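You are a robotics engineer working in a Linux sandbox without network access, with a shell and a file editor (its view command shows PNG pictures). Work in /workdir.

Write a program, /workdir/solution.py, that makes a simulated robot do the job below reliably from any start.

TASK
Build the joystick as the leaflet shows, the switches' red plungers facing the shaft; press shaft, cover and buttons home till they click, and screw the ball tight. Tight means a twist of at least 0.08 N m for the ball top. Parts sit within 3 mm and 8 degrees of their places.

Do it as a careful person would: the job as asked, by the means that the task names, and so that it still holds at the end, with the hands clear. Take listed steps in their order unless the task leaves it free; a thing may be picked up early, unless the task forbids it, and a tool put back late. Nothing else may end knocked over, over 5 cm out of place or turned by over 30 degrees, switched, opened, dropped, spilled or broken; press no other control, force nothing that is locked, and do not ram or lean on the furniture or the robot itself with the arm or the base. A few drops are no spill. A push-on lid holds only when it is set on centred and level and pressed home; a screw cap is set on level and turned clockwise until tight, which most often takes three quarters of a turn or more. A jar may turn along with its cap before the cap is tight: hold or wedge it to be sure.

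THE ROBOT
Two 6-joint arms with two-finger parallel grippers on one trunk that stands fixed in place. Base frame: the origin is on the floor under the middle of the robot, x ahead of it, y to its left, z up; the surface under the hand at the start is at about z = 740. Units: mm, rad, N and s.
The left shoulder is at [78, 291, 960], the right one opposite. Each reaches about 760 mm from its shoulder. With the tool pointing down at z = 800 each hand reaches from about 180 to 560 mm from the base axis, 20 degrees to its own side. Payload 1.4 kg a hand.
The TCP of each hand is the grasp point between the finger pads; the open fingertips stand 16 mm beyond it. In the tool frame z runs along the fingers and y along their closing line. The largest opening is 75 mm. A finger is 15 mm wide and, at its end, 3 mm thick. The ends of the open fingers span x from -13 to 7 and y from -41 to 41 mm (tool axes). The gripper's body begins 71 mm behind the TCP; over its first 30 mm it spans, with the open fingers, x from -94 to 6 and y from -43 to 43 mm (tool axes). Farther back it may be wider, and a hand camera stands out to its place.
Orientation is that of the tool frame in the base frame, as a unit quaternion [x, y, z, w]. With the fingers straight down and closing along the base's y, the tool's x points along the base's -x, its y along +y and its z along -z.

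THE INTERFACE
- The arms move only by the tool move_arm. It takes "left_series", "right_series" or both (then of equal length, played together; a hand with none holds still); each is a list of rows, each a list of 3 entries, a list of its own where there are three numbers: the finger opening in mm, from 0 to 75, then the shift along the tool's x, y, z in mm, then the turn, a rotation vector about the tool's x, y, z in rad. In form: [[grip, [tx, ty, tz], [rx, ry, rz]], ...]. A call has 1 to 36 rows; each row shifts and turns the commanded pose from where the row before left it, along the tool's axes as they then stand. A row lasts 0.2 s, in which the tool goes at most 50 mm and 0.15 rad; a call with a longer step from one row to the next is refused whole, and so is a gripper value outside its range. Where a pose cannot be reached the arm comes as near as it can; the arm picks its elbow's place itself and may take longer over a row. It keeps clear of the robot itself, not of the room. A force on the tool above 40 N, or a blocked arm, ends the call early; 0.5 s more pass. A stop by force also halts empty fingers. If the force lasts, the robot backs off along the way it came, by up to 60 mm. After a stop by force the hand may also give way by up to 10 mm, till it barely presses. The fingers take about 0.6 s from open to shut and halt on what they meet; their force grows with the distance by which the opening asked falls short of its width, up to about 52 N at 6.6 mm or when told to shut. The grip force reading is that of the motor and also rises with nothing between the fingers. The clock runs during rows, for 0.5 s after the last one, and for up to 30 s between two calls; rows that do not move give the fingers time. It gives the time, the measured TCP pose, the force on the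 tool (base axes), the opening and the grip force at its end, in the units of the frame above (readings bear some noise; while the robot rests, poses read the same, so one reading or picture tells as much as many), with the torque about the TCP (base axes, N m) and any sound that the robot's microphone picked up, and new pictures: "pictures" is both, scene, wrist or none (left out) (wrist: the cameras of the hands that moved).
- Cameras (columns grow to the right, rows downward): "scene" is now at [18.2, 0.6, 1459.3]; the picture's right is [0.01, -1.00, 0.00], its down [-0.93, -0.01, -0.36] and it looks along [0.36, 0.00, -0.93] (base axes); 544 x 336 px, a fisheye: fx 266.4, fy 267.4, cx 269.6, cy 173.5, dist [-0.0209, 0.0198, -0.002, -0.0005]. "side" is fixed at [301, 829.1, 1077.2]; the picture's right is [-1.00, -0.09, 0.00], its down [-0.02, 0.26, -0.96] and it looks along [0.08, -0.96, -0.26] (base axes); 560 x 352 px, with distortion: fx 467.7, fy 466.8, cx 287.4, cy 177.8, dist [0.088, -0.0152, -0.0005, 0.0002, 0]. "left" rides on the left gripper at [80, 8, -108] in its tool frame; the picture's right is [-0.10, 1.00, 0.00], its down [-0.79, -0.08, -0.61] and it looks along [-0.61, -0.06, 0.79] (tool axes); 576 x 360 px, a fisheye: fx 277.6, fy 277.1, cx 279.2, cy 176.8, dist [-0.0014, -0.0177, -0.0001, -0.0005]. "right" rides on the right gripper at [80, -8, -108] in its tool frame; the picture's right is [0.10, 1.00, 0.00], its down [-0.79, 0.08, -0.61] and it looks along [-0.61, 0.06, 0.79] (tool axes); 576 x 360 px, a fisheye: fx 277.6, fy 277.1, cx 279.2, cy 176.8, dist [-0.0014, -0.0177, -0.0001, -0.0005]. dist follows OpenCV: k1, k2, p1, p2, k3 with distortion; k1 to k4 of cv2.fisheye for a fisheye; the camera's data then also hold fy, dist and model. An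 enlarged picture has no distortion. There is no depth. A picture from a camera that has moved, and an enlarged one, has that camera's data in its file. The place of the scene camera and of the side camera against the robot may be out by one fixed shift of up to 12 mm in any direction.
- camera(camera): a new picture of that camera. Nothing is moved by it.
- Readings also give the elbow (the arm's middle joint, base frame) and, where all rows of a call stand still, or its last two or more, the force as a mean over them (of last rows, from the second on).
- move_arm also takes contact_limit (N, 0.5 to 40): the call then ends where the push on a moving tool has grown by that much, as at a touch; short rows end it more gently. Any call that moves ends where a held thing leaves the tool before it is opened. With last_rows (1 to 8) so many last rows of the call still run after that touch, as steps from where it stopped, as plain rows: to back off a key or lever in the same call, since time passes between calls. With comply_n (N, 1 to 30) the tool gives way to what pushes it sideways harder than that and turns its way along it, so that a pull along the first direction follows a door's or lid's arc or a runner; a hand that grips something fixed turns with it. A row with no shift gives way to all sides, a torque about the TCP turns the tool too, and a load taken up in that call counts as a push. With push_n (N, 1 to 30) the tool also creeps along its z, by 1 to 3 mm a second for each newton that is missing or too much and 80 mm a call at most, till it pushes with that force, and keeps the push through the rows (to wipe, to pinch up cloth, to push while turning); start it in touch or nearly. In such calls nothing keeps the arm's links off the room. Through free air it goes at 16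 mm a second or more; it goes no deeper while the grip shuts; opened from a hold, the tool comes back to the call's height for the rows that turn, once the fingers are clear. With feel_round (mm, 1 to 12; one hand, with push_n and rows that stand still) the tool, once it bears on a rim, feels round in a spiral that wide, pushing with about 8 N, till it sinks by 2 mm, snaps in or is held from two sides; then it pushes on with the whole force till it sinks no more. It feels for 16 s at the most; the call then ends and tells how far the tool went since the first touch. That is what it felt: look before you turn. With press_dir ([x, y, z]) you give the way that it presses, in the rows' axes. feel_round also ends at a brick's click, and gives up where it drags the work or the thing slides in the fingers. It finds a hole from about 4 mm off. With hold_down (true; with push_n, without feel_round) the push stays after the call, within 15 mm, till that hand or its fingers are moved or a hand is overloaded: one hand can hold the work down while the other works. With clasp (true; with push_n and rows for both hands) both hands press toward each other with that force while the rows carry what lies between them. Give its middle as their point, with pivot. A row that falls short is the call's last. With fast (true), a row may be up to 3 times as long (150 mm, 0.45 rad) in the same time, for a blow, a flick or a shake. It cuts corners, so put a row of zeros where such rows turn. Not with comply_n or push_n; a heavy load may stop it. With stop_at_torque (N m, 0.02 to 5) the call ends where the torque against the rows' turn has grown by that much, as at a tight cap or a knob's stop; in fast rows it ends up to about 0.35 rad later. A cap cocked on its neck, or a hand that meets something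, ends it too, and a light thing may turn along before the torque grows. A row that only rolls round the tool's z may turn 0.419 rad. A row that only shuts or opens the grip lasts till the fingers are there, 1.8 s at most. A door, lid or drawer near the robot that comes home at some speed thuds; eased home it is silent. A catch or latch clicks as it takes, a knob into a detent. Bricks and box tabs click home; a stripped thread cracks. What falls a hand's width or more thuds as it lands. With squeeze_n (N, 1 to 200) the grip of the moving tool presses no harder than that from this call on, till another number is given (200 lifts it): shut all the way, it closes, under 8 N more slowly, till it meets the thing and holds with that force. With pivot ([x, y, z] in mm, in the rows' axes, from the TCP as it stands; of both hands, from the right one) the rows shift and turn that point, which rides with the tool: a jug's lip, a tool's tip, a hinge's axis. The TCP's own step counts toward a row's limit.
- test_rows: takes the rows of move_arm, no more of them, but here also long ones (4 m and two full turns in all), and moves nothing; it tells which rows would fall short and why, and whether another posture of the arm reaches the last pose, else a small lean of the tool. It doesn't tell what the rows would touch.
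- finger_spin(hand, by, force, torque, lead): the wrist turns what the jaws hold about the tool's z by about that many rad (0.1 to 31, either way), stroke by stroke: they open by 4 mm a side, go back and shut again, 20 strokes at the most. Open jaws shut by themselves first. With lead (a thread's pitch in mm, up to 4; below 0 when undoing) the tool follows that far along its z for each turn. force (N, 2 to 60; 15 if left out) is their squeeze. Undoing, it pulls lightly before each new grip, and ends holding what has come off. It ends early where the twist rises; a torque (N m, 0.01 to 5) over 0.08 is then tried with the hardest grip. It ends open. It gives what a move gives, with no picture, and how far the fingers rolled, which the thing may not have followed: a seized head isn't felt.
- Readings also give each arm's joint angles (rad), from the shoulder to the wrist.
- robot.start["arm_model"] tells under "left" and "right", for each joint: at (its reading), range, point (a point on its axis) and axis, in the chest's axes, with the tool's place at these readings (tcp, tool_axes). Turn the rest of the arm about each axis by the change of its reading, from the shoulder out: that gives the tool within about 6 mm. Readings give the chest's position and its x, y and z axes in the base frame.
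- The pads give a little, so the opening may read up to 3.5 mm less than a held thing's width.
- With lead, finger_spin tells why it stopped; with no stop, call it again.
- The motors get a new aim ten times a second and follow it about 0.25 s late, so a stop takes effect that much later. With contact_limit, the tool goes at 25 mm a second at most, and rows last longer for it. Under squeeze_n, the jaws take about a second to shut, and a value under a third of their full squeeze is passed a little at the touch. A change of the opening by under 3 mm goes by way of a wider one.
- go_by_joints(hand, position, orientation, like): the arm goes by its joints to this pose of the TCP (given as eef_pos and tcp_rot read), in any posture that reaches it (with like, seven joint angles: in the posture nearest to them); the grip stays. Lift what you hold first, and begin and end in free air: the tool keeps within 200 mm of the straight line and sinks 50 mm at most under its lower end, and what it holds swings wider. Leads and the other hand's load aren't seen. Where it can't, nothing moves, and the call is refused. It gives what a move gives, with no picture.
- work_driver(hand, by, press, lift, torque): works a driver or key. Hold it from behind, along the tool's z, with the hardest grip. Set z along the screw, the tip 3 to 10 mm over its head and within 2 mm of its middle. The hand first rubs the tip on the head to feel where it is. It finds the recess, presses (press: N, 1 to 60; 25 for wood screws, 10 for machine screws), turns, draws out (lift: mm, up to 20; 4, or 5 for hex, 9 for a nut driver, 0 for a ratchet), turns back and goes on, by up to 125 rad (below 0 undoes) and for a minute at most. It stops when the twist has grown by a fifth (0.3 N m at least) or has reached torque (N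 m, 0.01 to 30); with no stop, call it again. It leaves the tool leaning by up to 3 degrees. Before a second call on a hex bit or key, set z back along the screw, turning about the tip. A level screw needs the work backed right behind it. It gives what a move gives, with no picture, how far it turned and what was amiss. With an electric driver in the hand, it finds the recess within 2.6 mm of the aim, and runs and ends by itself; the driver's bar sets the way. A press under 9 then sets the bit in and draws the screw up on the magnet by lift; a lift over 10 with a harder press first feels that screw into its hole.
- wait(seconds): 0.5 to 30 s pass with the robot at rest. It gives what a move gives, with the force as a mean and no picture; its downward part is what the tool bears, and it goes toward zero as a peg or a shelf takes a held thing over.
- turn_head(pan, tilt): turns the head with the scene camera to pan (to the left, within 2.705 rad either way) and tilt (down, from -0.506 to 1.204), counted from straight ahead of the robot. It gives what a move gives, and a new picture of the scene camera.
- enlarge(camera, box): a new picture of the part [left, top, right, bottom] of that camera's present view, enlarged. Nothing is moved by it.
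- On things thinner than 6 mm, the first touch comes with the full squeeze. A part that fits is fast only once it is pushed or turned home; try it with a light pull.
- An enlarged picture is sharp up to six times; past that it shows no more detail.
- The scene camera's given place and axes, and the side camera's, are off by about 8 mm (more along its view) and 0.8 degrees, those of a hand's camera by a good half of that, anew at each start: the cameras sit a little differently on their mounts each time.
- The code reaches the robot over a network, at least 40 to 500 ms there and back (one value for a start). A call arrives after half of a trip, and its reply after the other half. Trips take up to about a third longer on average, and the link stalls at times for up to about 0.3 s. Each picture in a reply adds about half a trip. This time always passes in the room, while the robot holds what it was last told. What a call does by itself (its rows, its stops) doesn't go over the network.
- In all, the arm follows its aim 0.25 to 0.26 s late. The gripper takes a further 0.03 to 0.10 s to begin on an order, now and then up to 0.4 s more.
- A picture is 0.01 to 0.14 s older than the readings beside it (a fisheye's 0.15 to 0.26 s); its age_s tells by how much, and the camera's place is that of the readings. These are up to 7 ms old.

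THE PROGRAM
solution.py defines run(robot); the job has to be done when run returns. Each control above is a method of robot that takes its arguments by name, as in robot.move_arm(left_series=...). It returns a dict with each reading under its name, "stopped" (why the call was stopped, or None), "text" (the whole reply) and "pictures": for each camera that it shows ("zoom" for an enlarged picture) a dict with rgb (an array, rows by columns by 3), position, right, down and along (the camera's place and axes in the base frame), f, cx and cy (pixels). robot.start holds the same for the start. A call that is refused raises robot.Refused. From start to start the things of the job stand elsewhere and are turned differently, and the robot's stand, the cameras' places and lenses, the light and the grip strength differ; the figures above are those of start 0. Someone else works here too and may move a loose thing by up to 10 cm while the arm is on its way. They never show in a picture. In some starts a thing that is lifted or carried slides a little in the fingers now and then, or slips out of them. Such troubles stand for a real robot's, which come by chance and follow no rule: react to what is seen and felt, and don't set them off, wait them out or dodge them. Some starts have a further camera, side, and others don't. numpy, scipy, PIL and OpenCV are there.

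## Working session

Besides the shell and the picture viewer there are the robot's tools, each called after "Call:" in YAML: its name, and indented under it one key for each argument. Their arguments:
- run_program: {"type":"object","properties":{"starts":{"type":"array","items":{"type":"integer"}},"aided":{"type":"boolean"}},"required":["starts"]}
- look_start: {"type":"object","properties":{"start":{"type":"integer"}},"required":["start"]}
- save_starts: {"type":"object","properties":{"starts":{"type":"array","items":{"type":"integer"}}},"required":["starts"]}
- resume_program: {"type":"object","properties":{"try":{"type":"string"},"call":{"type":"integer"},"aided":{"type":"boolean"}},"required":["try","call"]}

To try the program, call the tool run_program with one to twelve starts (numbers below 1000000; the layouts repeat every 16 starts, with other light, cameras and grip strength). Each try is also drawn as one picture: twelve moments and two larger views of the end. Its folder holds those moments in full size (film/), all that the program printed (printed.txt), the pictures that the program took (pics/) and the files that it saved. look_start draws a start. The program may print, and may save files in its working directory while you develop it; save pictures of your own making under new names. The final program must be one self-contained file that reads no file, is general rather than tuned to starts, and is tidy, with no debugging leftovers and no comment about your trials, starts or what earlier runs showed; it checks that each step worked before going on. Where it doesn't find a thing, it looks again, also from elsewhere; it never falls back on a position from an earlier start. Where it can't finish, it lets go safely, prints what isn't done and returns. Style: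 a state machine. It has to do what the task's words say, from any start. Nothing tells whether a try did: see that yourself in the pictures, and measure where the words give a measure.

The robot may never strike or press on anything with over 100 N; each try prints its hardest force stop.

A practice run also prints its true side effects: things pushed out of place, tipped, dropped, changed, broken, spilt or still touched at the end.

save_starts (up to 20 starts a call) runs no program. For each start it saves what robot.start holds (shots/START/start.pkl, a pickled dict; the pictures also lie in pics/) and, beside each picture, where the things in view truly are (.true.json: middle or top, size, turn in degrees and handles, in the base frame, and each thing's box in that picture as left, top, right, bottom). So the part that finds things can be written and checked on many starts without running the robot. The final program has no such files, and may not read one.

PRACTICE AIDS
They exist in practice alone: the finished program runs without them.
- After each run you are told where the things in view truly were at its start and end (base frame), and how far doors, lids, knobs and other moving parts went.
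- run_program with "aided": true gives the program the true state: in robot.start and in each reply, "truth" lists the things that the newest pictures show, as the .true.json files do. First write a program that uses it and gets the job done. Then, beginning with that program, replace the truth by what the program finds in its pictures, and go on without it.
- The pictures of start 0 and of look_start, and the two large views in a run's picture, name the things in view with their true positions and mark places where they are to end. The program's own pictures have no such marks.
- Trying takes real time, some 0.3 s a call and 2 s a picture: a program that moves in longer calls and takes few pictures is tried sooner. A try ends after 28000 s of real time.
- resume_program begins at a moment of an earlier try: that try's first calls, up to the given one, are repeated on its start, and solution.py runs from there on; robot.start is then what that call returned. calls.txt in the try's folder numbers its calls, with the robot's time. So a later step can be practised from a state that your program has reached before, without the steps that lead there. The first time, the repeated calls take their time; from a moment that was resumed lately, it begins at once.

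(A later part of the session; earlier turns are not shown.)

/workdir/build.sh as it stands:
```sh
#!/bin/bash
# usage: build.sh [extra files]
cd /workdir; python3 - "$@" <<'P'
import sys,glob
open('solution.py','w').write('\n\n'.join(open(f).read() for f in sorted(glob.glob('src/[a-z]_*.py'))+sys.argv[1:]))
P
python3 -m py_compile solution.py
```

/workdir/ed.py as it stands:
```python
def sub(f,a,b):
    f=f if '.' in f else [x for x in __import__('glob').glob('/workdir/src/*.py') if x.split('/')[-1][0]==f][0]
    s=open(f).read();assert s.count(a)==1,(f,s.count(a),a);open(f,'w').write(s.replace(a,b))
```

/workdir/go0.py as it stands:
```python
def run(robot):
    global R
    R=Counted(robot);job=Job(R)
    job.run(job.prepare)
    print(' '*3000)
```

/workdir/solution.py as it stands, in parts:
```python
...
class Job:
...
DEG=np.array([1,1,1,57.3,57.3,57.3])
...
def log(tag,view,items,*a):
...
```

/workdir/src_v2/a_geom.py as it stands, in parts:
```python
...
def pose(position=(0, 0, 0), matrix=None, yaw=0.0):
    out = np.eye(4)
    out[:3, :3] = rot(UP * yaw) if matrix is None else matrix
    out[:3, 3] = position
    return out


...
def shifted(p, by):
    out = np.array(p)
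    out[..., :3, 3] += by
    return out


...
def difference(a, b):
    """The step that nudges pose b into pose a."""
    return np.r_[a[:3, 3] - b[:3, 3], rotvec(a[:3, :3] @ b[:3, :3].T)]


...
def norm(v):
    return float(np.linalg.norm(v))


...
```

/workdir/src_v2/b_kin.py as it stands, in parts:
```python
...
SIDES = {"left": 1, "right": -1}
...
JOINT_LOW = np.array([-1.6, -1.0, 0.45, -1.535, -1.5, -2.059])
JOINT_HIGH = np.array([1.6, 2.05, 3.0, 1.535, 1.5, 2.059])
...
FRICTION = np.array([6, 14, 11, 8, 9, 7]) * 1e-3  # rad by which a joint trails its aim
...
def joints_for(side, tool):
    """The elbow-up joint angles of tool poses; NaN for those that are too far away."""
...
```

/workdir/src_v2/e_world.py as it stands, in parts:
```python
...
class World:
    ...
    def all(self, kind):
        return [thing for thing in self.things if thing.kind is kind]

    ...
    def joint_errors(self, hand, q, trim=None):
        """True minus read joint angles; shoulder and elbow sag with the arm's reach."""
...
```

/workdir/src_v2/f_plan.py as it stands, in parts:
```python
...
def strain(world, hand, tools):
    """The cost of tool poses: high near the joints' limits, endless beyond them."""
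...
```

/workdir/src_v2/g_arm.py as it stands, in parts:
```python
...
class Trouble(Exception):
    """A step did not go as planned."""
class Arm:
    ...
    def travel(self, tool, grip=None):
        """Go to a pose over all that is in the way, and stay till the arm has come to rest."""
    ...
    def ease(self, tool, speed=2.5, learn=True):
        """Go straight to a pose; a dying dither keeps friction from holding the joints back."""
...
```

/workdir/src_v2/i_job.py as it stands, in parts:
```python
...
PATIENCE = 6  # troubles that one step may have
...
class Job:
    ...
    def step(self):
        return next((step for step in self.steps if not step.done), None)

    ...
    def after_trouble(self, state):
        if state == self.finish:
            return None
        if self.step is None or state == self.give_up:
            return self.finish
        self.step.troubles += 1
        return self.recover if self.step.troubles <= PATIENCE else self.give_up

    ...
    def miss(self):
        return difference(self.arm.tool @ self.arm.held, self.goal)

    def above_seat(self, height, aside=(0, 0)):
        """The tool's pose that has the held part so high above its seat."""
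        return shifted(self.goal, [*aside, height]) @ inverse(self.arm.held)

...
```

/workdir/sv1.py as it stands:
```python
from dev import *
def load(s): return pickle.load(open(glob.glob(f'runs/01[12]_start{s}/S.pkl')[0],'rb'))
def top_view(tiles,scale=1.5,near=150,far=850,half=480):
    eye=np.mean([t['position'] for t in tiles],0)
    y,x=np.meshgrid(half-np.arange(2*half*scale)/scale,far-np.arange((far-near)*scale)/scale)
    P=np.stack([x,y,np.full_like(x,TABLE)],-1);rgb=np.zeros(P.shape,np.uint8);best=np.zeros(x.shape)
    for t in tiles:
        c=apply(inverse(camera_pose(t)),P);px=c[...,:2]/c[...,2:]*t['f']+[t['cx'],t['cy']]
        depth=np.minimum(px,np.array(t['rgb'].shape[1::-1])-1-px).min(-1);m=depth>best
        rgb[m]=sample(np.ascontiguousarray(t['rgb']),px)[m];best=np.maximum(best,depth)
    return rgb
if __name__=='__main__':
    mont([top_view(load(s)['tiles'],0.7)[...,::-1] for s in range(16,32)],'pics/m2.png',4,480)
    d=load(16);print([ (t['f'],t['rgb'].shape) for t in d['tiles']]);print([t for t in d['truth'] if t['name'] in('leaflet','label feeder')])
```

```bash
cd /workdir; export OMP_NUM_THREADS=1 OPENBLAS_NUM_THREADS=1; python3 - <<'E'
from ed import sub
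sub('f','''def strain(world, hand, tools):
    """The cost of tool poses: high near the joints' limits, endless beyond them."""
    q = joints_for(SIDES[hand], tools)
    q = q - world.joint_errors(hand, q)
    slack = np.minimum((q - JOINT_LOW) * [1, 1, 0.4, 1, 1, 1], JOINT_HIGH - q)
''','''def strain(world, hand, tools):
    """The cost of tool poses: high near the joints' limits, endless beyond them."""
    q = world.readings(hand, tools)
    slack = joint_slack(q)
''')
sub('b','''def within_limits(q''','''def joint_slack(q):
    """How far each joint is from its limits; a nearly straight elbow counts as nearer."""
    return np.minimum((q - JOINT_LOW) * [1, 1, 0.4, 1, 1, 1], JOINT_HIGH - q)


def within_limits(q''')
sub('e','''    def camera(self, view, trim=None):''','''    def readings(self, hand, tools):
        """What the joints will read when the tool truly has these poses."""
        q = joints_for(SIDES[hand], tools)
        return q - self.joint_errors(hand, q)

    def camera(self, view, trim=None):''')
sub('g','''        """What the joints will read when the tool truly has this pose."""
        q = joints_for(self.side, tool)
        q = q - self.world.joint_errors(self.hand, q)
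''','''        q = self.world.readings(self.hand, tool)
''')
sub('g','''        q = joints_for(self.side, tool)
        q = q - self.world.joint_errors(self.hand, q)
        return (q == within_limits(q, 0.02)).all()
''','''        return joint_slack(self.world.readings(self.hand, tool)).min() > 0.04
''')
sub('g','''        for margin, cost in ((14, 0.0), (8, 0.8), (3, 2.0)):
            q = joints_for(self.side, shifted(tool, [-margin, 0, -3]))
            if np.isfinite(q).all():
                q = (q - self.world.joint_errors(self.hand, q)) * mirror
''','''        for margin, cost in ((16, 0.0), (10, 1.0), (4, 3.5)):
            q = self.world.readings(self.hand, shifted(tool, [-margin, 0, -3])) * mirror
            if np.isfinite(q).all():
''')
sub('g','''        if learn:
            self.droop = np.clip(self.droop + 0.4 * (path[-1] - self.q), -FRICTION / 2, FRICTION / 2)
        return difference(self.tool, tool)
''','''        miss = difference(self.tool, tool)
        if learn:
            if norm(miss[:3]) > 11:
                raise Trouble("something holds the hand back")
            self.droop = np.clip(self.droop + 0.4 * (path[-1] - self.q), -FRICTION / 2, FRICTION / 2)
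        return miss
''')
sub('g','''class Arm:''','''class Outdated(Trouble):
    """A closer look shows that the plan no longer fits."""


class Arm:''')
sub('i','''raise Trouble(f"the {part.kind.name} stands otherwise''','''raise Outdated(f"the {part.kind.name} stands otherwise''')
sub('i','''state = self.after_trouble(state)''','''state = self.after_trouble(state, trouble)''')
sub('i','''def after_trouble(self, state):''','''def after_trouble(self, state, trouble):''')
sub('i','''        return self.recover if self.step.troubles <= PATIENCE else self.give_up
''','''        if self.step.troubles > PATIENCE:
            return self.give_up
        return self.choose if isinstance(trouble, Outdated) else self.recover
''')
sub('i','''(58, 15), 104, clicks''','''(58, 15), 120, clicks''')
sub('i','''        arm.ease(self.above_seat(self.step.clear), 8)
''','''        arm.travel(self.above_seat(self.step.clear))
''')
sub('i','''        arm.travel(next((at for at in asides if strain(self.world, arm.hand, at) < np.inf), over))''','''        arm.travel(next(filter(arm.reaches, asides), over))''')
E
./build.sh hooks.py go0.py; timeout 570 python3 pl1.py 0 1 2 3 4 5 6 7 8 9 10 11 12 13 14 15 | sed 's/.*ri:/ri:/'
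```

```text
ri:r(2.2) co:l(0.9) bu:l(1.5) bu:l(1.9) sl:r(0.9) ba:r(1.0) turn l -0.00 2.7 32s 63
ri:r(2.0) co:l(0.9) bu:l(1.5) bu:l(1.9) sl:r(1.6) ba:l(0.7) turn l -0.00 2.7 27s 47
ri:r(1.5) [co l s0] co:r(1.1) bu:r(2.5) bu:r0.55(4.2) sl:r(0.8) ba:r0.38(2.5) turn r -0.00 2.7 25s 24
ri:l(1.8) co:l0.38(2.0) bu:r(1.9) bu:l(1.8) sl:r0.38(2.0) ba:r0.7(3.9) turn l 0.20 2.7 22s 49
ri:r(1.9) [co l s0] co:l0.55(2.7) bu:r0.38(3.3) bu:r0.38(4.0) sl:r(1.1) ba:r0.2(1.6) turn r 0.20 2.7 28s 39
ri:r(1.4) co:r0.38(2.0) bu:r(1.7) bu:r(1.8) sl:r(0.6) ba:r(0.7) turn r -0.00 2.7 26s 38
ri:r(1.7) co:l0.38(2.2) bu:l(1.8) bu:l(1.9) sl:r(1.7) ba:r0.38(2.8) turn r 0.20 2.7 25s 36
ri:l(1.8) co:l0.2(1.7) bu:l(1.8) bu:l(1.7) sl:l(1.4) ba:r0.55(3.2) turn l 0.20 2.7 26s 33
ri:r(2.8) co:l0.2(1.7) bu:r(1.8) bu:l(1.7) sl:l(1.1) ba:l0.55(3.2) turn l 0.20 2.7 29s 47
ri:r0.55(3.8) co:l(1.0) bu:l(1.6) bu:l(1.7) sl:l(1.1) ba:l(1.4) turn l -0.00 2.7 37s 44
ri:r0.55(4.1) co:l0.38(2.7) bu:l(2.0) bu:l0.55(4.3) sl:l(1.3) ba:l0.2(1.8) turn l 0.20 2.7 23s 14
ri:r0.55(3.8) [co l s0] co:l0.55(2.6) bu:l(2.2) bu:l(2.3) sl:l0.38(2.6) ba:r0.55(3.4) turn l 0.70 2.1 34s 47
ri:l0.38(3.2) [co l s0] co:l0.55(2.6) bu:l0.55(4.3) [bu l s0] bu:l0.55(4.4) sl:l0.55(3.0) ba:l0.55(3.0) turn l 0.70 2.1 32s 17
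ri:r(1.7) co:l0.38(2.5) bu:r(1.6) bu:r(1.8) sl:r(1.1) ba:r0.38(2.3) turn r -0.00 2.7 32s 29
ri:r(1.6) co:l(1.1) bu:r(2.1) bu:l(1.9) sl:l(0.9) ba:r0.38(2.2) turn r -0.00 2.7 21s 61
ri:r(2.5) co:l0.2(1.2) bu:r(1.5) bu:l(1.7) sl:r(2.0) ba:l0.2(1.6) turn r -0.00 2.7 17s 23
```

```bash
cd /workdir; cat > head.txt <<'E'
"""Builds the arcade joystick from its kit.

The head's camera finds the parts; each hand's camera then measures the part in its fingers and
the part's seat in one picture, by fitting the edges of their shapes. A state machine (Job) takes
the parts in the leaflet's order, checks each one in its seat, and screws the ball tight.
"""
E
cat > tail.txt <<'E'
def run(robot):
    job = Job(robot)
    job.run(job.prepare)
E
cat > final.sh <<'E'
#!/bin/bash
cd /workdir; python3 - <<'P'
import glob
parts=[''.join(l for l in open(f) if not l.rstrip().endswith('#D')) for f in sorted(glob.glob('src/[a-z]_*.py'))]
s=open('head.txt').read()+'\n'+'\n\n'.join(parts+[open('tail.txt').read()])
open('solution.py','w').write(s)
P
python3 -m py_compile solution.py; wc solution.py; awk 'length>100{print FILENAME": "FNR": "length}' solution.py; grep -n "log(\|#D\|DEG\|truth\|checkpoint\|open(" solution.py | grep -v "np.log("
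E
chmod +x final.sh; ./final.sh
```

```text
 2206 11404 97472 solution.py
solution.py: 676: 101
solution.py: 1541: 101
solution.py: 1560: 104
solution.py: 1661: 102
solution.py: 1669: 102
solution.py: 1697: 103
```

Call:
run_program:
  starts: [94,95,92,81]

```text
start 94: the program ran to its end; ended at 1258 s after 677 calls; force stops 0; side effects: none; picture: runs/035_start94/film.png
truly, at the start (base frame, mm): joystick base middle [351.0, -59.0, 756.0], turned -2.0 degrees; micro switch middle [232.0, -16.0, 745.0], turned 99.0 degrees; micro switch middle [249.0, -185.0, 745.0], turned -93.0 degrees; micro switch middle [488.0, -149.0, 745.0], turned 30.0 degrees; micro switch middle [229.0, 47.0, 745.0], turned -122.0 degrees; actuator ring middle [431.0, -156.0, 746.0], turned -113.0 degrees; dust sleeve middle [386.0, 272.0, 756.0], turned -147.0 degrees; steel shaft middle [442.0, -31.0, 791.0], turned -87.0 degrees; joystick cover middle [467.0, 144.0, 764.0], turned 65.0 degrees; fire button middle [286.0, 126.0, 754.0], turned 59.0 degrees; fire button middle [293.0, 358.0, 754.0], turned 101.0 degrees; ball top middle [530.0, -49.0, 757.0], turned -104.0 degrees; parts holder middle [443.0, -58.0, 748.0], turned -87.0 degrees; address label middle [463.0, 435.0, 815.0], turned -90.0 degrees; label feeder middle [507.0, 435.0, 777.0], turned -90.0 degrees; leaflet middle [695.0, 101.0, 873.0], turned -98.0 degrees
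truly, at the end (base frame, mm): joystick base middle [353.0, -58.0, 756.0], turned -5.0 degrees; micro switch middle [360.0, -20.0, 769.0], turned -6.0 degrees; micro switch middle [377.0, -48.0, 769.0], turned -95.0 degrees; micro switch middle [350.0, -65.0, 769.0], turned 174.0 degrees; micro switch middle [332.0, -37.0, 769.0], turned 85.0 degrees; actuator ring middle [355.0, -43.0, 770.0], turned -87.0 degrees; dust sleeve middle [355.0, -43.0, 817.0], turned -120.0 degrees; steel shaft middle [355.0, -42.0, 797.0], turned -4.0 degrees; joystick cover middle [353.0, -58.0, 777.0], turned -6.0 degrees; fire button middle [371.0, -104.0, 783.0], turned 130.0 degrees; fire button middle [327.0, -100.0, 783.0], turned -67.0 degrees; ball top middle [355.0, -42.0, 851.0], turned -48.0 degrees; address label middle [463.0, 435.0, 815.0], turned -90.0 degrees; brown mailer right inner wall middle [324.0, 556.0, 741.0], turned to 0.0 degrees (shut 90.0, open 0.0); brown mailer right wall top middle [324.0, 585.0, 741.0], turned to 0.0 degrees (shut 90.0, open 0.0); brown mailer right front ear middle [247.0, 623.0, 741.0], turned to -0.0 degrees (shut 90.0, open 0.0)
truly, parts that move: brown mailer right inner wall turns from 90 (shut) to 0 (open) degrees: 0 at the start, 0 to 0 on the way, 0 at the end; brown mailer right wall top turns from 90 (shut) to 0 (open) degrees: 0 at the start, 0 to 0 on the way, 0 at the end; brown mailer right front ear turns from 90 (shut) to 0 (open) degrees: -0 at the start, -0 to -0 on the way, -0 at the end
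Trouble in fetch: the cover is not where it was
The joystick is built.

start 95: the program ran to its end; ended at 1147 s after 597 calls; force stops 0; side effects: none; picture: runs/035_start95/film.png
truly, at the start (base frame, mm): joystick base middle [379.0, -34.0, 756.0], turned -87.0 degrees; micro switch middle [379.0, -148.0, 745.0], turned -103.0 degrees; micro switch middle [486.0, -71.0, 745.0], turned 65.0 degrees; micro switch middle [317.0, -137.0, 745.0], turned 104.0 degrees; micro switch middle [324.0, -198.0, 745.0], turned -12.0 degrees; actuator ring middle [219.0, -4.0, 746.0], turned 117.0 degrees; dust sleeve middle [216.0, -61.0, 756.0], turned -10.0 degrees; steel shaft middle [457.0, -161.0, 791.0], turned -85.0 degrees; joystick cover middle [359.0, 104.0, 764.0], turned -74.0 degrees; fire button middle [299.0, -276.0, 754.0], turned -172.0 degrees; fire button middle [330.0, 283.0, 754.0], turned -43.0 degrees; ball top middle [488.0, 96.0, 757.0], turned 54.0 degrees; address label middle [463.0, 335.0, 815.0], turned -90.0 degrees; brown mailer right inner wall middle [324.0, 456.0, 741.0], turned to 0.0 degrees (shut 90.0, open 0.0); brown mailer right wall top middle [324.0, 485.0, 741.0], turned to 0.0 degrees (shut 90.0, open 0.0); brown mailer right outer wall middle [324.0, 515.0, 741.0], turned to -0.0 degrees (shut 90.0, open 0.0)
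truly, at the end (base frame, mm): joystick base middle [377.0, -30.0, 756.0], turned -90.0 degrees; micro switch middle [390.0, -54.0, 769.0], turned 180.0 degrees; micro switch middle [396.0, -8.0, 769.0], turned -1.0 degrees; micro switch middle [371.0, -28.0, 769.0], turned 89.0 degrees; micro switch middle [416.0, -34.0, 769.0], turned -90.0 degrees; actuator ring middle [393.0, -31.0, 770.0], turned 85.0 degrees; dust sleeve middle [393.0, -31.0, 817.0], turned -42.0 degrees; steel shaft middle [393.0, -30.0, 797.0], turned -3.0 degrees; joystick cover middle [377.0, -30.0, 777.0], turned -90.0 degrees; fire button middle [333.0, -52.0, 783.0], turned -144.0 degrees; fire button middle [333.0, -8.0, 783.0], turned -30.0 degrees; ball top middle [393.0, -30.0, 851.0], turned 52.0 degrees; brown mailer right front ear middle [247.0, 523.0, 741.0], turned to -0.0 degrees (shut 90.0, open 0.0); brown mailer right inner wall middle [324.0, 456.0, 741.0], turned to 0.0 degrees (shut 90.0, open 0.0); brown mailer right wall top middle [324.0, 485.0, 741.0], turned to 0.0 degrees (shut 90.0, open 0.0); brown mailer right outer wall middle [324.0, 515.0, 741.0], turned to -0.0 degrees (shut 90.0, open 0.0)
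truly, parts that move: brown mailer right inner wall turns from 90 (shut) to 0 (open) degrees: 0 at the start, 0 to 0 on the way, 0 at the end; brown mailer right wall top turns from 90 (shut) to 0 (open) degrees: 0 at the start, 0 to 0 on the way, 0 at the end; brown mailer right outer wall turns from 90 (shut) to 0 (open) degrees: -0 at the start, -0 to -0 on the way, -0 at the end; brown mailer right front ear turns from 90 (shut) to 0 (open) degrees: -0 at the start, -0 to -0 on the way, -0 at the end
The joystick is built.

start 92: the program ran to its end; ended at 1292 s after 397 calls; force stops 0; side effects: js cover on the floor; js shaft is still touched; picture: runs/035_start92/film.png
truly, at the start (base frame, mm): joystick base middle [587.0, 123.0, 756.0], turned 83.0 degrees; micro switch middle [427.0, 67.0, 745.0], turned 79.0 degrees; micro switch middle [471.0, 194.0, 745.0], turned -52.0 degrees; micro switch middle [380.0, 126.0, 745.0], turned -3.0 degrees; micro switch middle [511.0, -20.0, 745.0], turned -136.0 degrees; actuator ring middle [468.0, 135.0, 746.0], turned -129.0 degrees; dust sleeve middle [443.0, -127.0, 756.0], turned -105.0 degrees; steel shaft middle [670.0, 2.0, 791.0], turned -98.0 degrees; joystick cover middle [483.0, 341.0, 764.0], turned -64.0 degrees; fire button middle [373.0, 9.0, 754.0], turned 142.0 degrees; fire button middle [479.0, 39.0, 754.0], turned -73.0 degrees; ball top middle [606.0, 257.0, 757.0], turned 141.0 degrees; address label middle [613.0, 485.0, 815.0], turned -90.0 degrees
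truly, at the end (base frame, mm): joystick base middle [193.0, 435.0, 879.0], turned 98.0 degrees; micro switch middle [178.0, 431.0, 917.0], turned 98.0 degrees; micro switch middle [207.0, 433.0, 881.0], turned -82.0 degrees; micro switch middle [191.0, 455.0, 900.0], turned 17.0 degrees; micro switch middle [194.0, 409.0, 898.0], turned -163.0 degrees; actuator ring middle [468.0, 135.0, 746.0], turned -129.0 degrees; dust sleeve middle [443.0, -127.0, 756.0], turned -105.0 degrees; steel shaft middle [214.0, 433.0, 917.0], turned -82.0 degrees; joystick cover middle [508.0, 738.0, 24.0], turned -102.0 degrees; fire button middle [373.0, 9.0, 754.0], turned 142.0 degrees; fire button middle [479.0, 39.0, 754.0], turned -73.0 degrees; ball top middle [606.0, 257.0, 757.0], turned 141.0 degrees; brown mailer right front ear middle [397.0, 673.0, 741.0], turned to -0.0 degrees (shut 90.0, open 0.0); brown mailer right inner wall middle [474.0, 606.0, 741.0], turned to 0.0 degrees (shut 90.0, open 0.0); brown mailer right wall top middle [474.0, 635.0, 741.0], turned to 0.0 degrees (shut 90.0, open 0.0); brown mailer right outer wall middle [474.0, 665.0, 741.0], turned to -0.0 degrees (shut 90.0, open 0.0)
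truly, parts that move: brown mailer right front ear turns from 90 (shut) to 0 (open) degrees: -0 at the start, -0 to -0 on the way, -0 at the end; brown mailer right inner wall turns from 90 (shut) to 0 (open) degrees: 0 at the start, 0 to 0 on the way, 0 at the end; brown mailer right wall top turns from 90 (shut) to 0 (open) degrees: 0 at the start, 0 to 0 on the way, 0 at the end; brown mailer right outer wall turns from 90 (shut) to 0 (open) degrees: -0 at the start, -0 to -0 on the way, -0 at the end
Trouble in align: a pose is out of reach
Trouble in lower: stopped in row 9 (left hand): the arm was blocked; the commanded pose is now the measured one
Trouble in look_around: the base is not found
Trouble in look_around: the base is not found
Trouble in look_around: the base is not found
Trouble in look_around: the base is not found
Trouble in look_around: the base is not found
Trouble in look_around: the base is not found
Not done: shaft, ring, cover, button 1, button 2, sleeve, ball

start 81: the program ran to its end; ended at 1319 s after 726 calls; force stops 0; side effects: none; picture: runs/035_start81/film.png
truly, at the start (base frame, mm): joystick base middle [365.0, 106.0, 756.0], turned 95.0 degrees; micro switch middle [481.0, 120.0, 745.0], turned -99.0 degrees; micro switch middle [277.0, -183.0, 745.0], turned 161.0 degrees; micro switch middle [224.0, 42.0, 745.0], turned 11.0 degrees; micro switch middle [421.0, -17.0, 745.0], turned -95.0 degrees; actuator ring middle [358.0, -162.0, 746.0], turned -29.0 degrees; dust sleeve middle [475.0, -61.0, 756.0], turned -105.0 degrees; steel shaft middle [367.0, -1.0, 791.0], turned -94.0 degrees; joystick cover middle [499.0, 247.0, 764.0], turned -6.0 degrees; fire button middle [234.0, 172.0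, 754.0], turned 147.0 degrees; fire button middle [247.0, 238.0, 754.0], turned -52.0 degrees; ball top middle [292.0, 5.0, 757.0], turned 34.0 degrees; parts holder middle [365.0, -28.0, 748.0], turned -94.0 degrees; address label middle [463.0, 435.0, 815.0], turned -90.0 degrees; label feeder middle [507.0, 435.0, 777.0], turned -90.0 degrees; brown mailer right inner wall middle [324.0, 556.0, 741.0], turned to 0.0 degrees (shut 90.0, open 0.0)
truly, at the end (base frame, mm): joystick base middle [365.0, 112.0, 756.0], turned 87.0 degrees; micro switch middle [371.0, 109.0, 769.0], turned -93.0 degrees; micro switch middle [327.0, 116.0, 769.0], turned 87.0 degrees; micro switch middle [345.0, 90.0, 769.0], turned 177.0 degrees; micro switch middle [353.0, 135.0, 769.0], turned -3.0 degrees; actuator ring middle [349.0, 113.0, 770.0], turned 88.0 degrees; dust sleeve middle [349.0, 113.0, 817.0], turned -92.0 degrees; steel shaft middle [349.0, 113.0, 797.0], turned 179.0 degrees; joystick cover middle [365.0, 112.0, 777.0], turned 88.0 degrees; fire button middle [408.0, 88.0, 783.0], turned 55.0 degrees; fire button middle [410.0, 132.0, 783.0], turned -41.0 degrees; ball top middle [349.0, 113.0, 851.0], turned 61.0 degrees; brown mailer right inner wall middle [324.0, 556.0, 741.0], turned to 0.0 degrees (shut 90.0, open 0.0); address label middle [463.0, 435.0, 815.0], turned -90.0 degrees; brown mailer right wall top middle [324.0, 585.0, 741.0], turned to 0.0 degrees (shut 90.0, open 0.0); brown mailer right front ear middle [247.0, 623.0, 741.0], turned to -0.0 degrees (shut 90.0, open 0.0)
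truly, parts that move: brown mailer right inner wall turns from 90 (shut) to 0 (open) degrees: 0 at the start, 0 to 0 on the way, 0 at the end; brown mailer right wall top turns from 90 (shut) to 0 (open) degrees: 0 at the start, 0 to 0 on the way, 0 at the end; brown mailer right front ear turns from 90 (shut) to 0 (open) degrees: -0 at the start, -0 to -0 on the way, -0 at the end
The joystick is built.
```

```bash
cd /workdir; cp solution.py final_v1.py; ls runs/035_start92/pics | wc -l; sed -n 128,215p runs/035_start92/calls.txt | awk '{printf "%s:%s:%s ",$1,$2,substr($4,1,4)}'
```

```text
366
128:249.5:move 129:249.7:enla 130:257.7:move 131:258.7:go_b 132:264.0:move 133:264.3:enla 134:268.5:move 135:268.7:enla 136:272.8:move 137:275.8:move 138:278.7:move 139:280.3:move 140:281.9:move 141:284.9:move 142:285.1:enla 143:289.0:move 144:291.6:move 145:292.6:move 146:294.1:move 147:297.1:move 148:297.3:enla 149:303.2:move 150:304.1:go_b 151:309.7:move 152:310.0:enla 153:313.5:move 154:313.8:enla 155:318.0:move 156:321.0:move 157:322.5:move 158:324.1:move 159:327.8:move 160:328.0:enla 161:332.6:move 162:332.9:enla 163:337.5:move 164:337.7:enla 165:343.1:move 166:345.6:move 167:348.6:move 168:351.2:move 169:351.4:enla 170:354.7:move 171:356.2:move 172:359.2:move 173:359.5:enla 174:365.7:move 175:366.0:enla 176:370.3:move 177:370.5:enla 178:376.6:move 179:379.6:move 180:382.6:move 181:384.1:move 182:385.7:move 183:389.2:move 184:389.4:enla 185:398.7:move 186:398.9:enla 187:407.1:move 188:407.4:enla 189:415.0:move 190:415.3:enla 191:420.8:move 192:423.4:move 193:426.4:move 194:426.6:enla 195:439.5:move 196:439.8:enla 197:448.7:move 198:449.1:enla 199:454.1:move 200:456.7:move 201:459.6:move 202:459.9:enla 203:465.7:move 204:468.3:move 205:471.3:move 206:473.8:move 207:476.4:move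 208:479.5:move 209:486.5:move 210:491.0:move 211:491.9:go_b 212:493.2:turn 213:493.5:enla 214:493.9:enla 215:494.3:enla 
```

View /workdir/runs/035_start92/film.png

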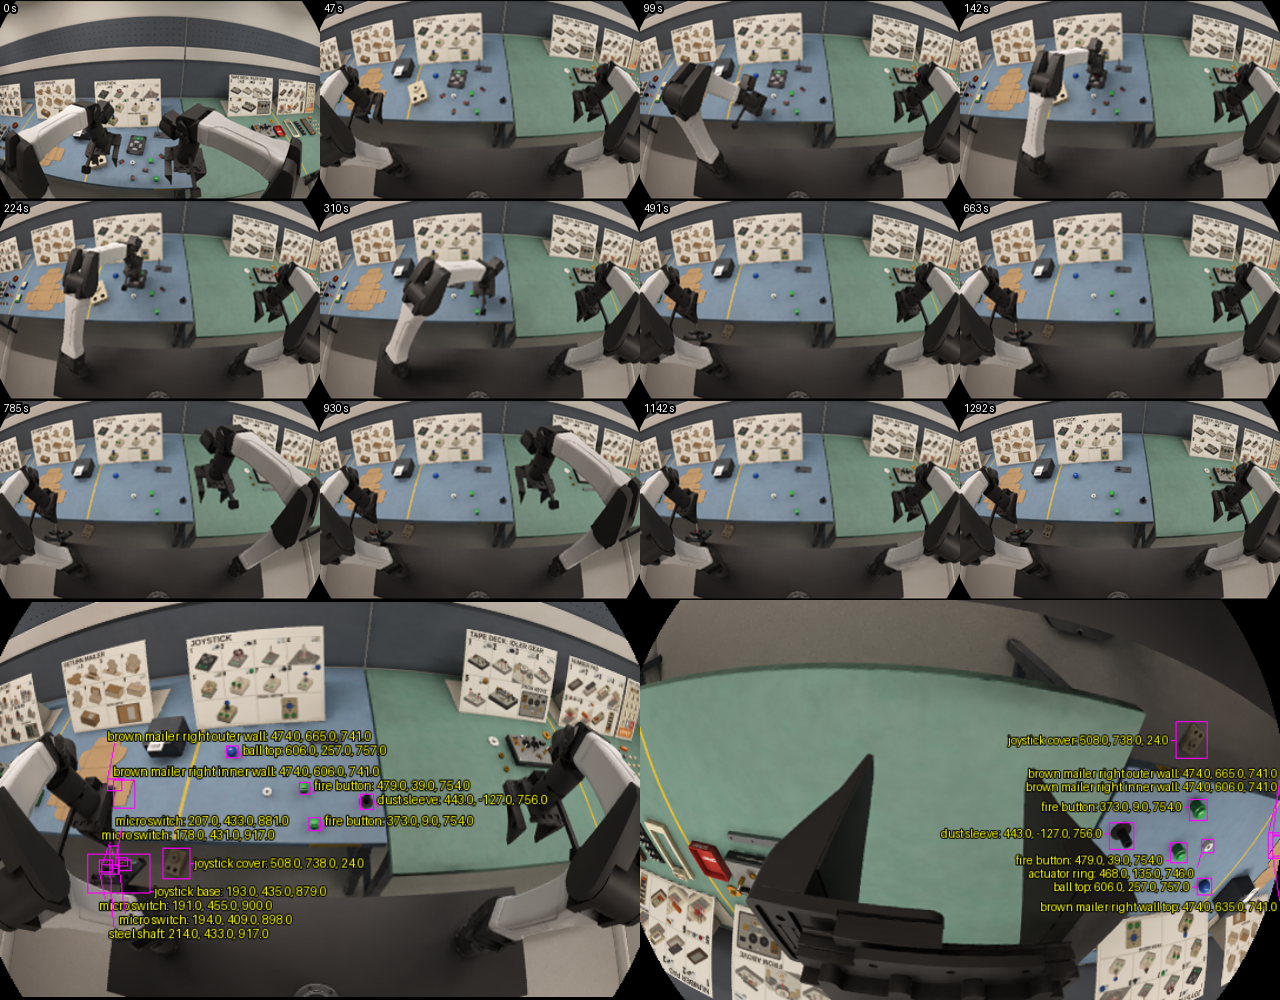

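```bash
cd /workdir; sed -n '/plan shaft/,/plan ring/p' runs/030_start76/printed.txt | grep -v "^== \|^   T\|see base" | cut -c1-150; grep -h -B3 -A1 " press " runs/034_start9[01]/printed.txt | grep "press\|peck" | cut -c1-100; grep -h "press" runs/033_start83/printed.txt | cut -c1-100
```

```text
177 plan shaft shaft left (0, 0, 66) 1.05 5.42 [677.  -12.2 746.4] False 0.0
179 see holder 0.92 97 [-1.2 -5.3  2.1 -0.5 -0.1 -0.8]
181 see holder 0.93 181 [ 0.8 -0.5  1.3 -0.3 -0.1  0.2]
182 down [-0.   0.3  3.6 -0.3 -0.2  0. ] [ 0.4  0.9  2.4 -2.9 -0.5 -0.6]
183 down [-0.2  0.1 -0.9 -0.1  0.2 -0. ] [ 0.1  0.3  3.  -3.9  0.8 -1.4]
184 grip 9.0 9.8
187 load shaft 0.81 0.87 0.87 138 [-1.2 -0.  -0.3  3.1  3.3  1.8] [-1.2 -0.  -0.3  3.1  3.3  1.8]
189 load shaft 0.7 0.78 0.78 140 [ 0.6 -0.  -3.1  0.   0.8  0.1] [ 0.6 -0.  -3.1  0.   0.8  0.1]
189 hover [-4.3  4.7 13.7  0.5  1.6  0. ] [-1.2 -0.2  2.4 -4.   3.5 -0.4]
191 load shaft 0.66 0.71 0.71 153 [-0.1  0.1 -0.4  2.1  4.9  1.4] [-0.1  0.1 -0.4  2.1  4.9  1.4]
191 hover [-4.1  2.2 12.3  2.3  5.4 -2.2] [-1.2 -1.2  3.1 -4.   1.7  0.1]
193 load shaft 0.7 0.68 0.7 152 [ 0.1  0.1 -0.  -1.6 -0.2 -0.6] [-1.8  0.  -0.4 -2.   3.4 -0.4]
193 hover [-2.5  1.8 13.2  0.3  0.5  1.7] [-2.5 -1.9  2.5 -4.   3.8  0.8]
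195 peck [-2.5  0.6 10.2  0.1  0.3  0. ] [-4.   1.5  5.2]
197 load shaft 0.65 0.65 0.65 153 [ 0.4 -0.3 -0.1 -1.6 -0.8 -0.7] [ 1.  -0.1 -2.5  0.   1.8  0. ]
197 hover [-2.8  1.1 11.4 -0.1 -0.5  1.9] [-2.  -4.5 -0.8 -0.4  1.9  0.6]
199 load shaft 0.67 0.7 0.67 153 [ 0.1 -0.1 -0.  -0.5 -0.1 -0.4] [-2.  -0.1 -1.9  0.1  5.9  0.1]
199 hover [-3.3  0.2 12.   0.2  0.8  0.6] [-1.8 -5.3 -1.7 -4.   0.4  2. ]
201 load shaft 0.69 0.76 0.76 154 [-2.1 -0.  -0.8  1.1  4.6  0.7] [-2.1 -0.  -0.8  1.1  4.6  0.7]
201 hover [-3.6 -0.6 14.8  1.9  5.  -1.6] [-1.  -6.1 -2.7 -4.   1.6  1.7]
203 peck [ 4.  -0.8 14.5 -0.2 -0.8  0.1] [-1.3  0.2  1.6]
205 load shaft 0.69 0.64 0.69 152 [ 1.  -0.1 -0.1 -0.5 -1.2 -0.1] [ 1.6  0.  -2.2  0.1 -2.2 -0.1]
205 hover [-0.8  0.7 13.7 -0.3 -0.9  0.4] [-1.3 -7.  -2.  -3.2  3.4  2. ]
207 peck [ 1.4 -0.6 12.6 -0.2 -0.1 -0. ] [-2.3  0.3  4. ]
209 load shaft 0.71 0.75 0.71 153 [ 0.2  0.1 -0.1  1.5 -0.7  0.3] [ 1.7  0.4 -3.1  2.3  1.1  0.6]
209 hover [-1.   1.3 14.1 -0.4 -0.3 -1.6] [-1.7 -7.  -2.6 -4.   4.5  2.2]
211 load shaft 0.62 0.7 0.7 145 [ 2.5  0.2 -3.4 -1.2 -1.9 -0.6] [ 2.5  0.2 -3.4 -1.2 -1.9 -0.6]
211 hover [-5.   2.8 13.1 -0.4 -1.4  1.5] [-1.8 -7.  -2.4 -4.   2.9  2.5]
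213 load shaft 0.65 0.79 0.79 153 [-1.4 -0.2  0.3  0.1  4.7  0.4] [-1.4 -0.2  0.3  0.1  4.7  0.4]
213 hover [-2.2 -0.1 15.5  2.   4.6 -0.1] [-0.7 -6.3 -4.8 -4.   0.2  1.3]
215 peck [ 2.7 -1.6 13.8 -0.4 -0.7 -0.3] [-1.1  0.9  3.8]
217 load shaft 0.66 0.68 0.66 152 [ 0.6  0.1 -0.   0.  -0.7 -0.1] [ 1.   0.1  0.4  2.2 -1.9  0.6]
217 hover [-0.1  0.2 14.2 -0.4 -0.4  0.1] [-0.3 -7.  -4.  -2.7  0.8  0.4]
219 peck [-0.5  1.2 12.4  0.  -0.2 -0. ] [-4.9  1.7  4.6]
221 load shaft 0.66 0.66 0.66 152 [-0.1 -0.  -0.   0.  -0.2 -0.1] [ 0.2  0.1 -2.2  2.4  2.1  0.7]
221 hover [-1.4  0.  13.1  0.1  0.1 -0. ] [-1.3 -7.  -3.7 -3.4  0.8  1.1]
223 peck [-2.7 -0.6  6.4  0.1  0.6  0. ] [0.3 0.6 0.5]
225 press 4 [-1.1  0.2  2.9 -0.3  0.1  0. ] [-2.1  0.5  5. ]
226 press 8 [-2.6 -1.1  1.2 -0.2  0.4 -0.2] [-1.8 -0.1  7.2]
   ! 227 move_arm heard: snap | stops so far: 1 | stopped in row 9 (left hand): the arm was blocked; the commanded pose is now the measured one
Trouble in lower: stopped in row 9 (left hand): the arm was blocked; the commanded pose is now the measured one
   ! 228 move_arm stops so far: 1
   ! 229 move_arm stops so far: 1
   ! 230 move_arm stops so far: 1
   ! 231 move_arm stops so far: 1
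   ! 232 move_arm stops so far: 1
   ! 233 go_by_joints stops so far: 1
240 survey []
240 plan ring ring left (0, 0, 8.5) 0.38 3.09 [477.  124.8 740. ] False 0.0
 48 peck [-0.4  0.6  0.6  0.2  0.2  0.1] [ 1.7 -0.6  1.1]
 50 press 4 [-0.1  0.3 -0.1  0.   0.1  0. ] [ 2.8 -1.1  4.1]
 76 peck [-0.8  0.1  0.9  0.2  0.3  0.2] [0.6 1.  0.7]
 78 press 4 [-0.1 -0.1 -0.2  0.2  0.   0.2] [-6.4  2.9  3. ]
 97 peck [ 0.1  1.1 -0.4  0.1  0.2  0.1] [-3.5  1.3  1.3]
 99 press 4 [-0.1 -0.  -0.4  0.2 -0.1 -0. ] [10.4 -4.   5.2]
153 peck [ 0.2  0.6  6.9 -0.   0.   0.3] [ 4.9 -2.2  2.1]
155 press 4 [ 0.1  0.2  5.4 -0.1  0.1  0.2] [-2.6  1.4  5.9]
165 peck [-0.8  0.4  2.6  0.1  0.2 -0.1] [-2.7  0.9 -1.2]
167 press 4 [-0.4  1.   0.7  0.1  0.1  0.2] [1.  0.4 4.1]
186 peck [-0.6 -0.   2.  -0.   0.4  0. ] [-2.   1.3  0. ]
188 press 4 [-1.2 -0.   0.4  0.1  0.3 -0. ] [ 0.4 -0.5  3.7]
242 peck [-0.3  1.2  6.5  0.1  0.3  0.3] [ 3.1 -2.7 -0.7]
244 press 4 [ 0.3  0.1 -0.5 -0.1 -0.1  0.1] [-3.8  1.8  2.9]
== press_home call 265 clock 589 real 1001
268 press 4 [-0.8 -0.8  1.7 -0.1  0.1  0.2] [ 2.8 -2.1  4.9]
== press_home call 292 clock 661 real 1120
295 press 4 [-2.3  2.   1.1  0.7  0.6 -0. ] [-2.8  1.5  5.8]
323 peck [-1.7  0.  24.3 -0.1  0.6 -0. ] [-3.8  2.3 -1.4]
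325 press 4 [-1.8 -0.  -1.7 -0.   0.5 -0.3] [-0.8 -0.5  0.8]
 51 peck [-1.   0.   0.7  0.3  0.1 -0.1] [0.8 0.4 3.2]
 53 press 4 [-0.1 -0.2 -0.   0.2 -0.   0.1] [ 6.4 -3.8  4.6]
 89 peck [ 0.7 -0.7 -0.1 -0.2  0.1  0.2] [ 7.7 -5.6  2.4]
 91 press 4 [ 0.2 -0.6 -1.3 -0.1 -0.1  0.2] [-2.7  1.8  3.6]
117 peck [-1.1 -0.   0.5 -0.1  0.4 -0.1] [1.1 0.  0.7]
119 press 4 [-1.2 -0.7 -0.4 -0.1  0.2 -0.1] [-1.3 -0.2  2.6]
174 peck [-0.  -0.1  2.3  0.   0.1  0.2] [-6.6  3.7  1.6]
176 press 4 [-0.   0.5 -1.4  0.   0.2  0.1] [-3.7  2.2  2.6]
277 peck [-4.5  2.4  9.7  0.3  0.9 -0. ] [-2.2  1.   0.6]
279 press 4 [-1.1  1.3 -0.1  0.   0.2  0. ] [0.6 0.2 4.4]
== press_home call 320 clock 672 real 1104
323 press 4 [-2.5 -1.6  0.9 -0.3  0.2 -0.3] [-5.8  3.8  3.6]
== press_home call 342 clock 730 real 1190
345 press 4 [-2.4 -0.8  0.4  0.2  0.4 -0.1] [-7.3  5.8  4.2]
373 peck [-0.1 -0.7 24.1 -0.   0.2 -0. ] [ 1.9 -1.4  0.9]
375 press 4 [ 0.1  0.2 -1.4  0.   0.1  0.1] [-4.5  0.5  0.3]
 45 press 4 [-0.2 -0.2 -0.1 -0.1 -0.  -0.1] [ 3.2 -2.3  4.2]
 69 press 4 [-0.7 -0.2  0.5  0.  -0.  -0. ] [4.  3.2 5.6]
118 press 4 [ 0.2  0.6 -0.5 -0.2  0.2 -0. ] [-1.8  1.2  3.5]
168 press 4 [-0.5  0.  -0.9 -0.   0.1 -0.1] [0.  0.5 5.1]
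194 press 4 [-1.7 -0.6  1.2 -0.4  0.2  0.1] [-3.1 -3.3  3.5]
258 press 4 [-1.1  0.2 -0.7 -0.1  0.1 -0.1] [-1.8  1.4  4. ]
== press_home call 307 clock 613 real 878
310 press 4 [-0.7 -0.1 12.6 -0.5 -0.5  0.1] [-3.2  1.3  8.4]
311 press 8 [-0.2 -0.3 12.  -0.6 -0.6  0.1] [-0.2 -0.7 12.1]
312 press 12 [-0.3 -0.8 10.8 -0.6 -0.7  0. ] [ 1.5 -2.3 17.1]
313 press 17 [-3.7 -3.   8.5 -0.7  0.   0. ] [-2.9  1.6 19.6]
314 press 23 [-12.   -3.1   4.   -0.3   1.9   0. ] [-3.   0.1 24.5]
== press_home call 333 clock 680 real 992
336 press 4 [-4.2  3.  10.1  0.1  0.2  0. ] [-0.8  0.1  6.4]
337 press 8 [-6.2  4.5  8.4  0.6  0.9  0. ] [-4.7  3.8 10.4]
338 press 12 [-9.2  6.4  5.5  1.1  1.4  0.1] [-7.5  6.9 11.9]
339 press 17 [-16.4  12.3  -8.5   3.    3.6   0.1] [-2.4  3.  15.5]
== press_home call 391 clock 764 real 1098
394 press 4 [-0.3  1.4  1.   0.3  0.   0.1] [4.9 5.5 4.8]
424 press 4 [-0.5 -0.2 -1.1 -0.1  0.1  0.1] [-3.4 -2.6  3.5]
```

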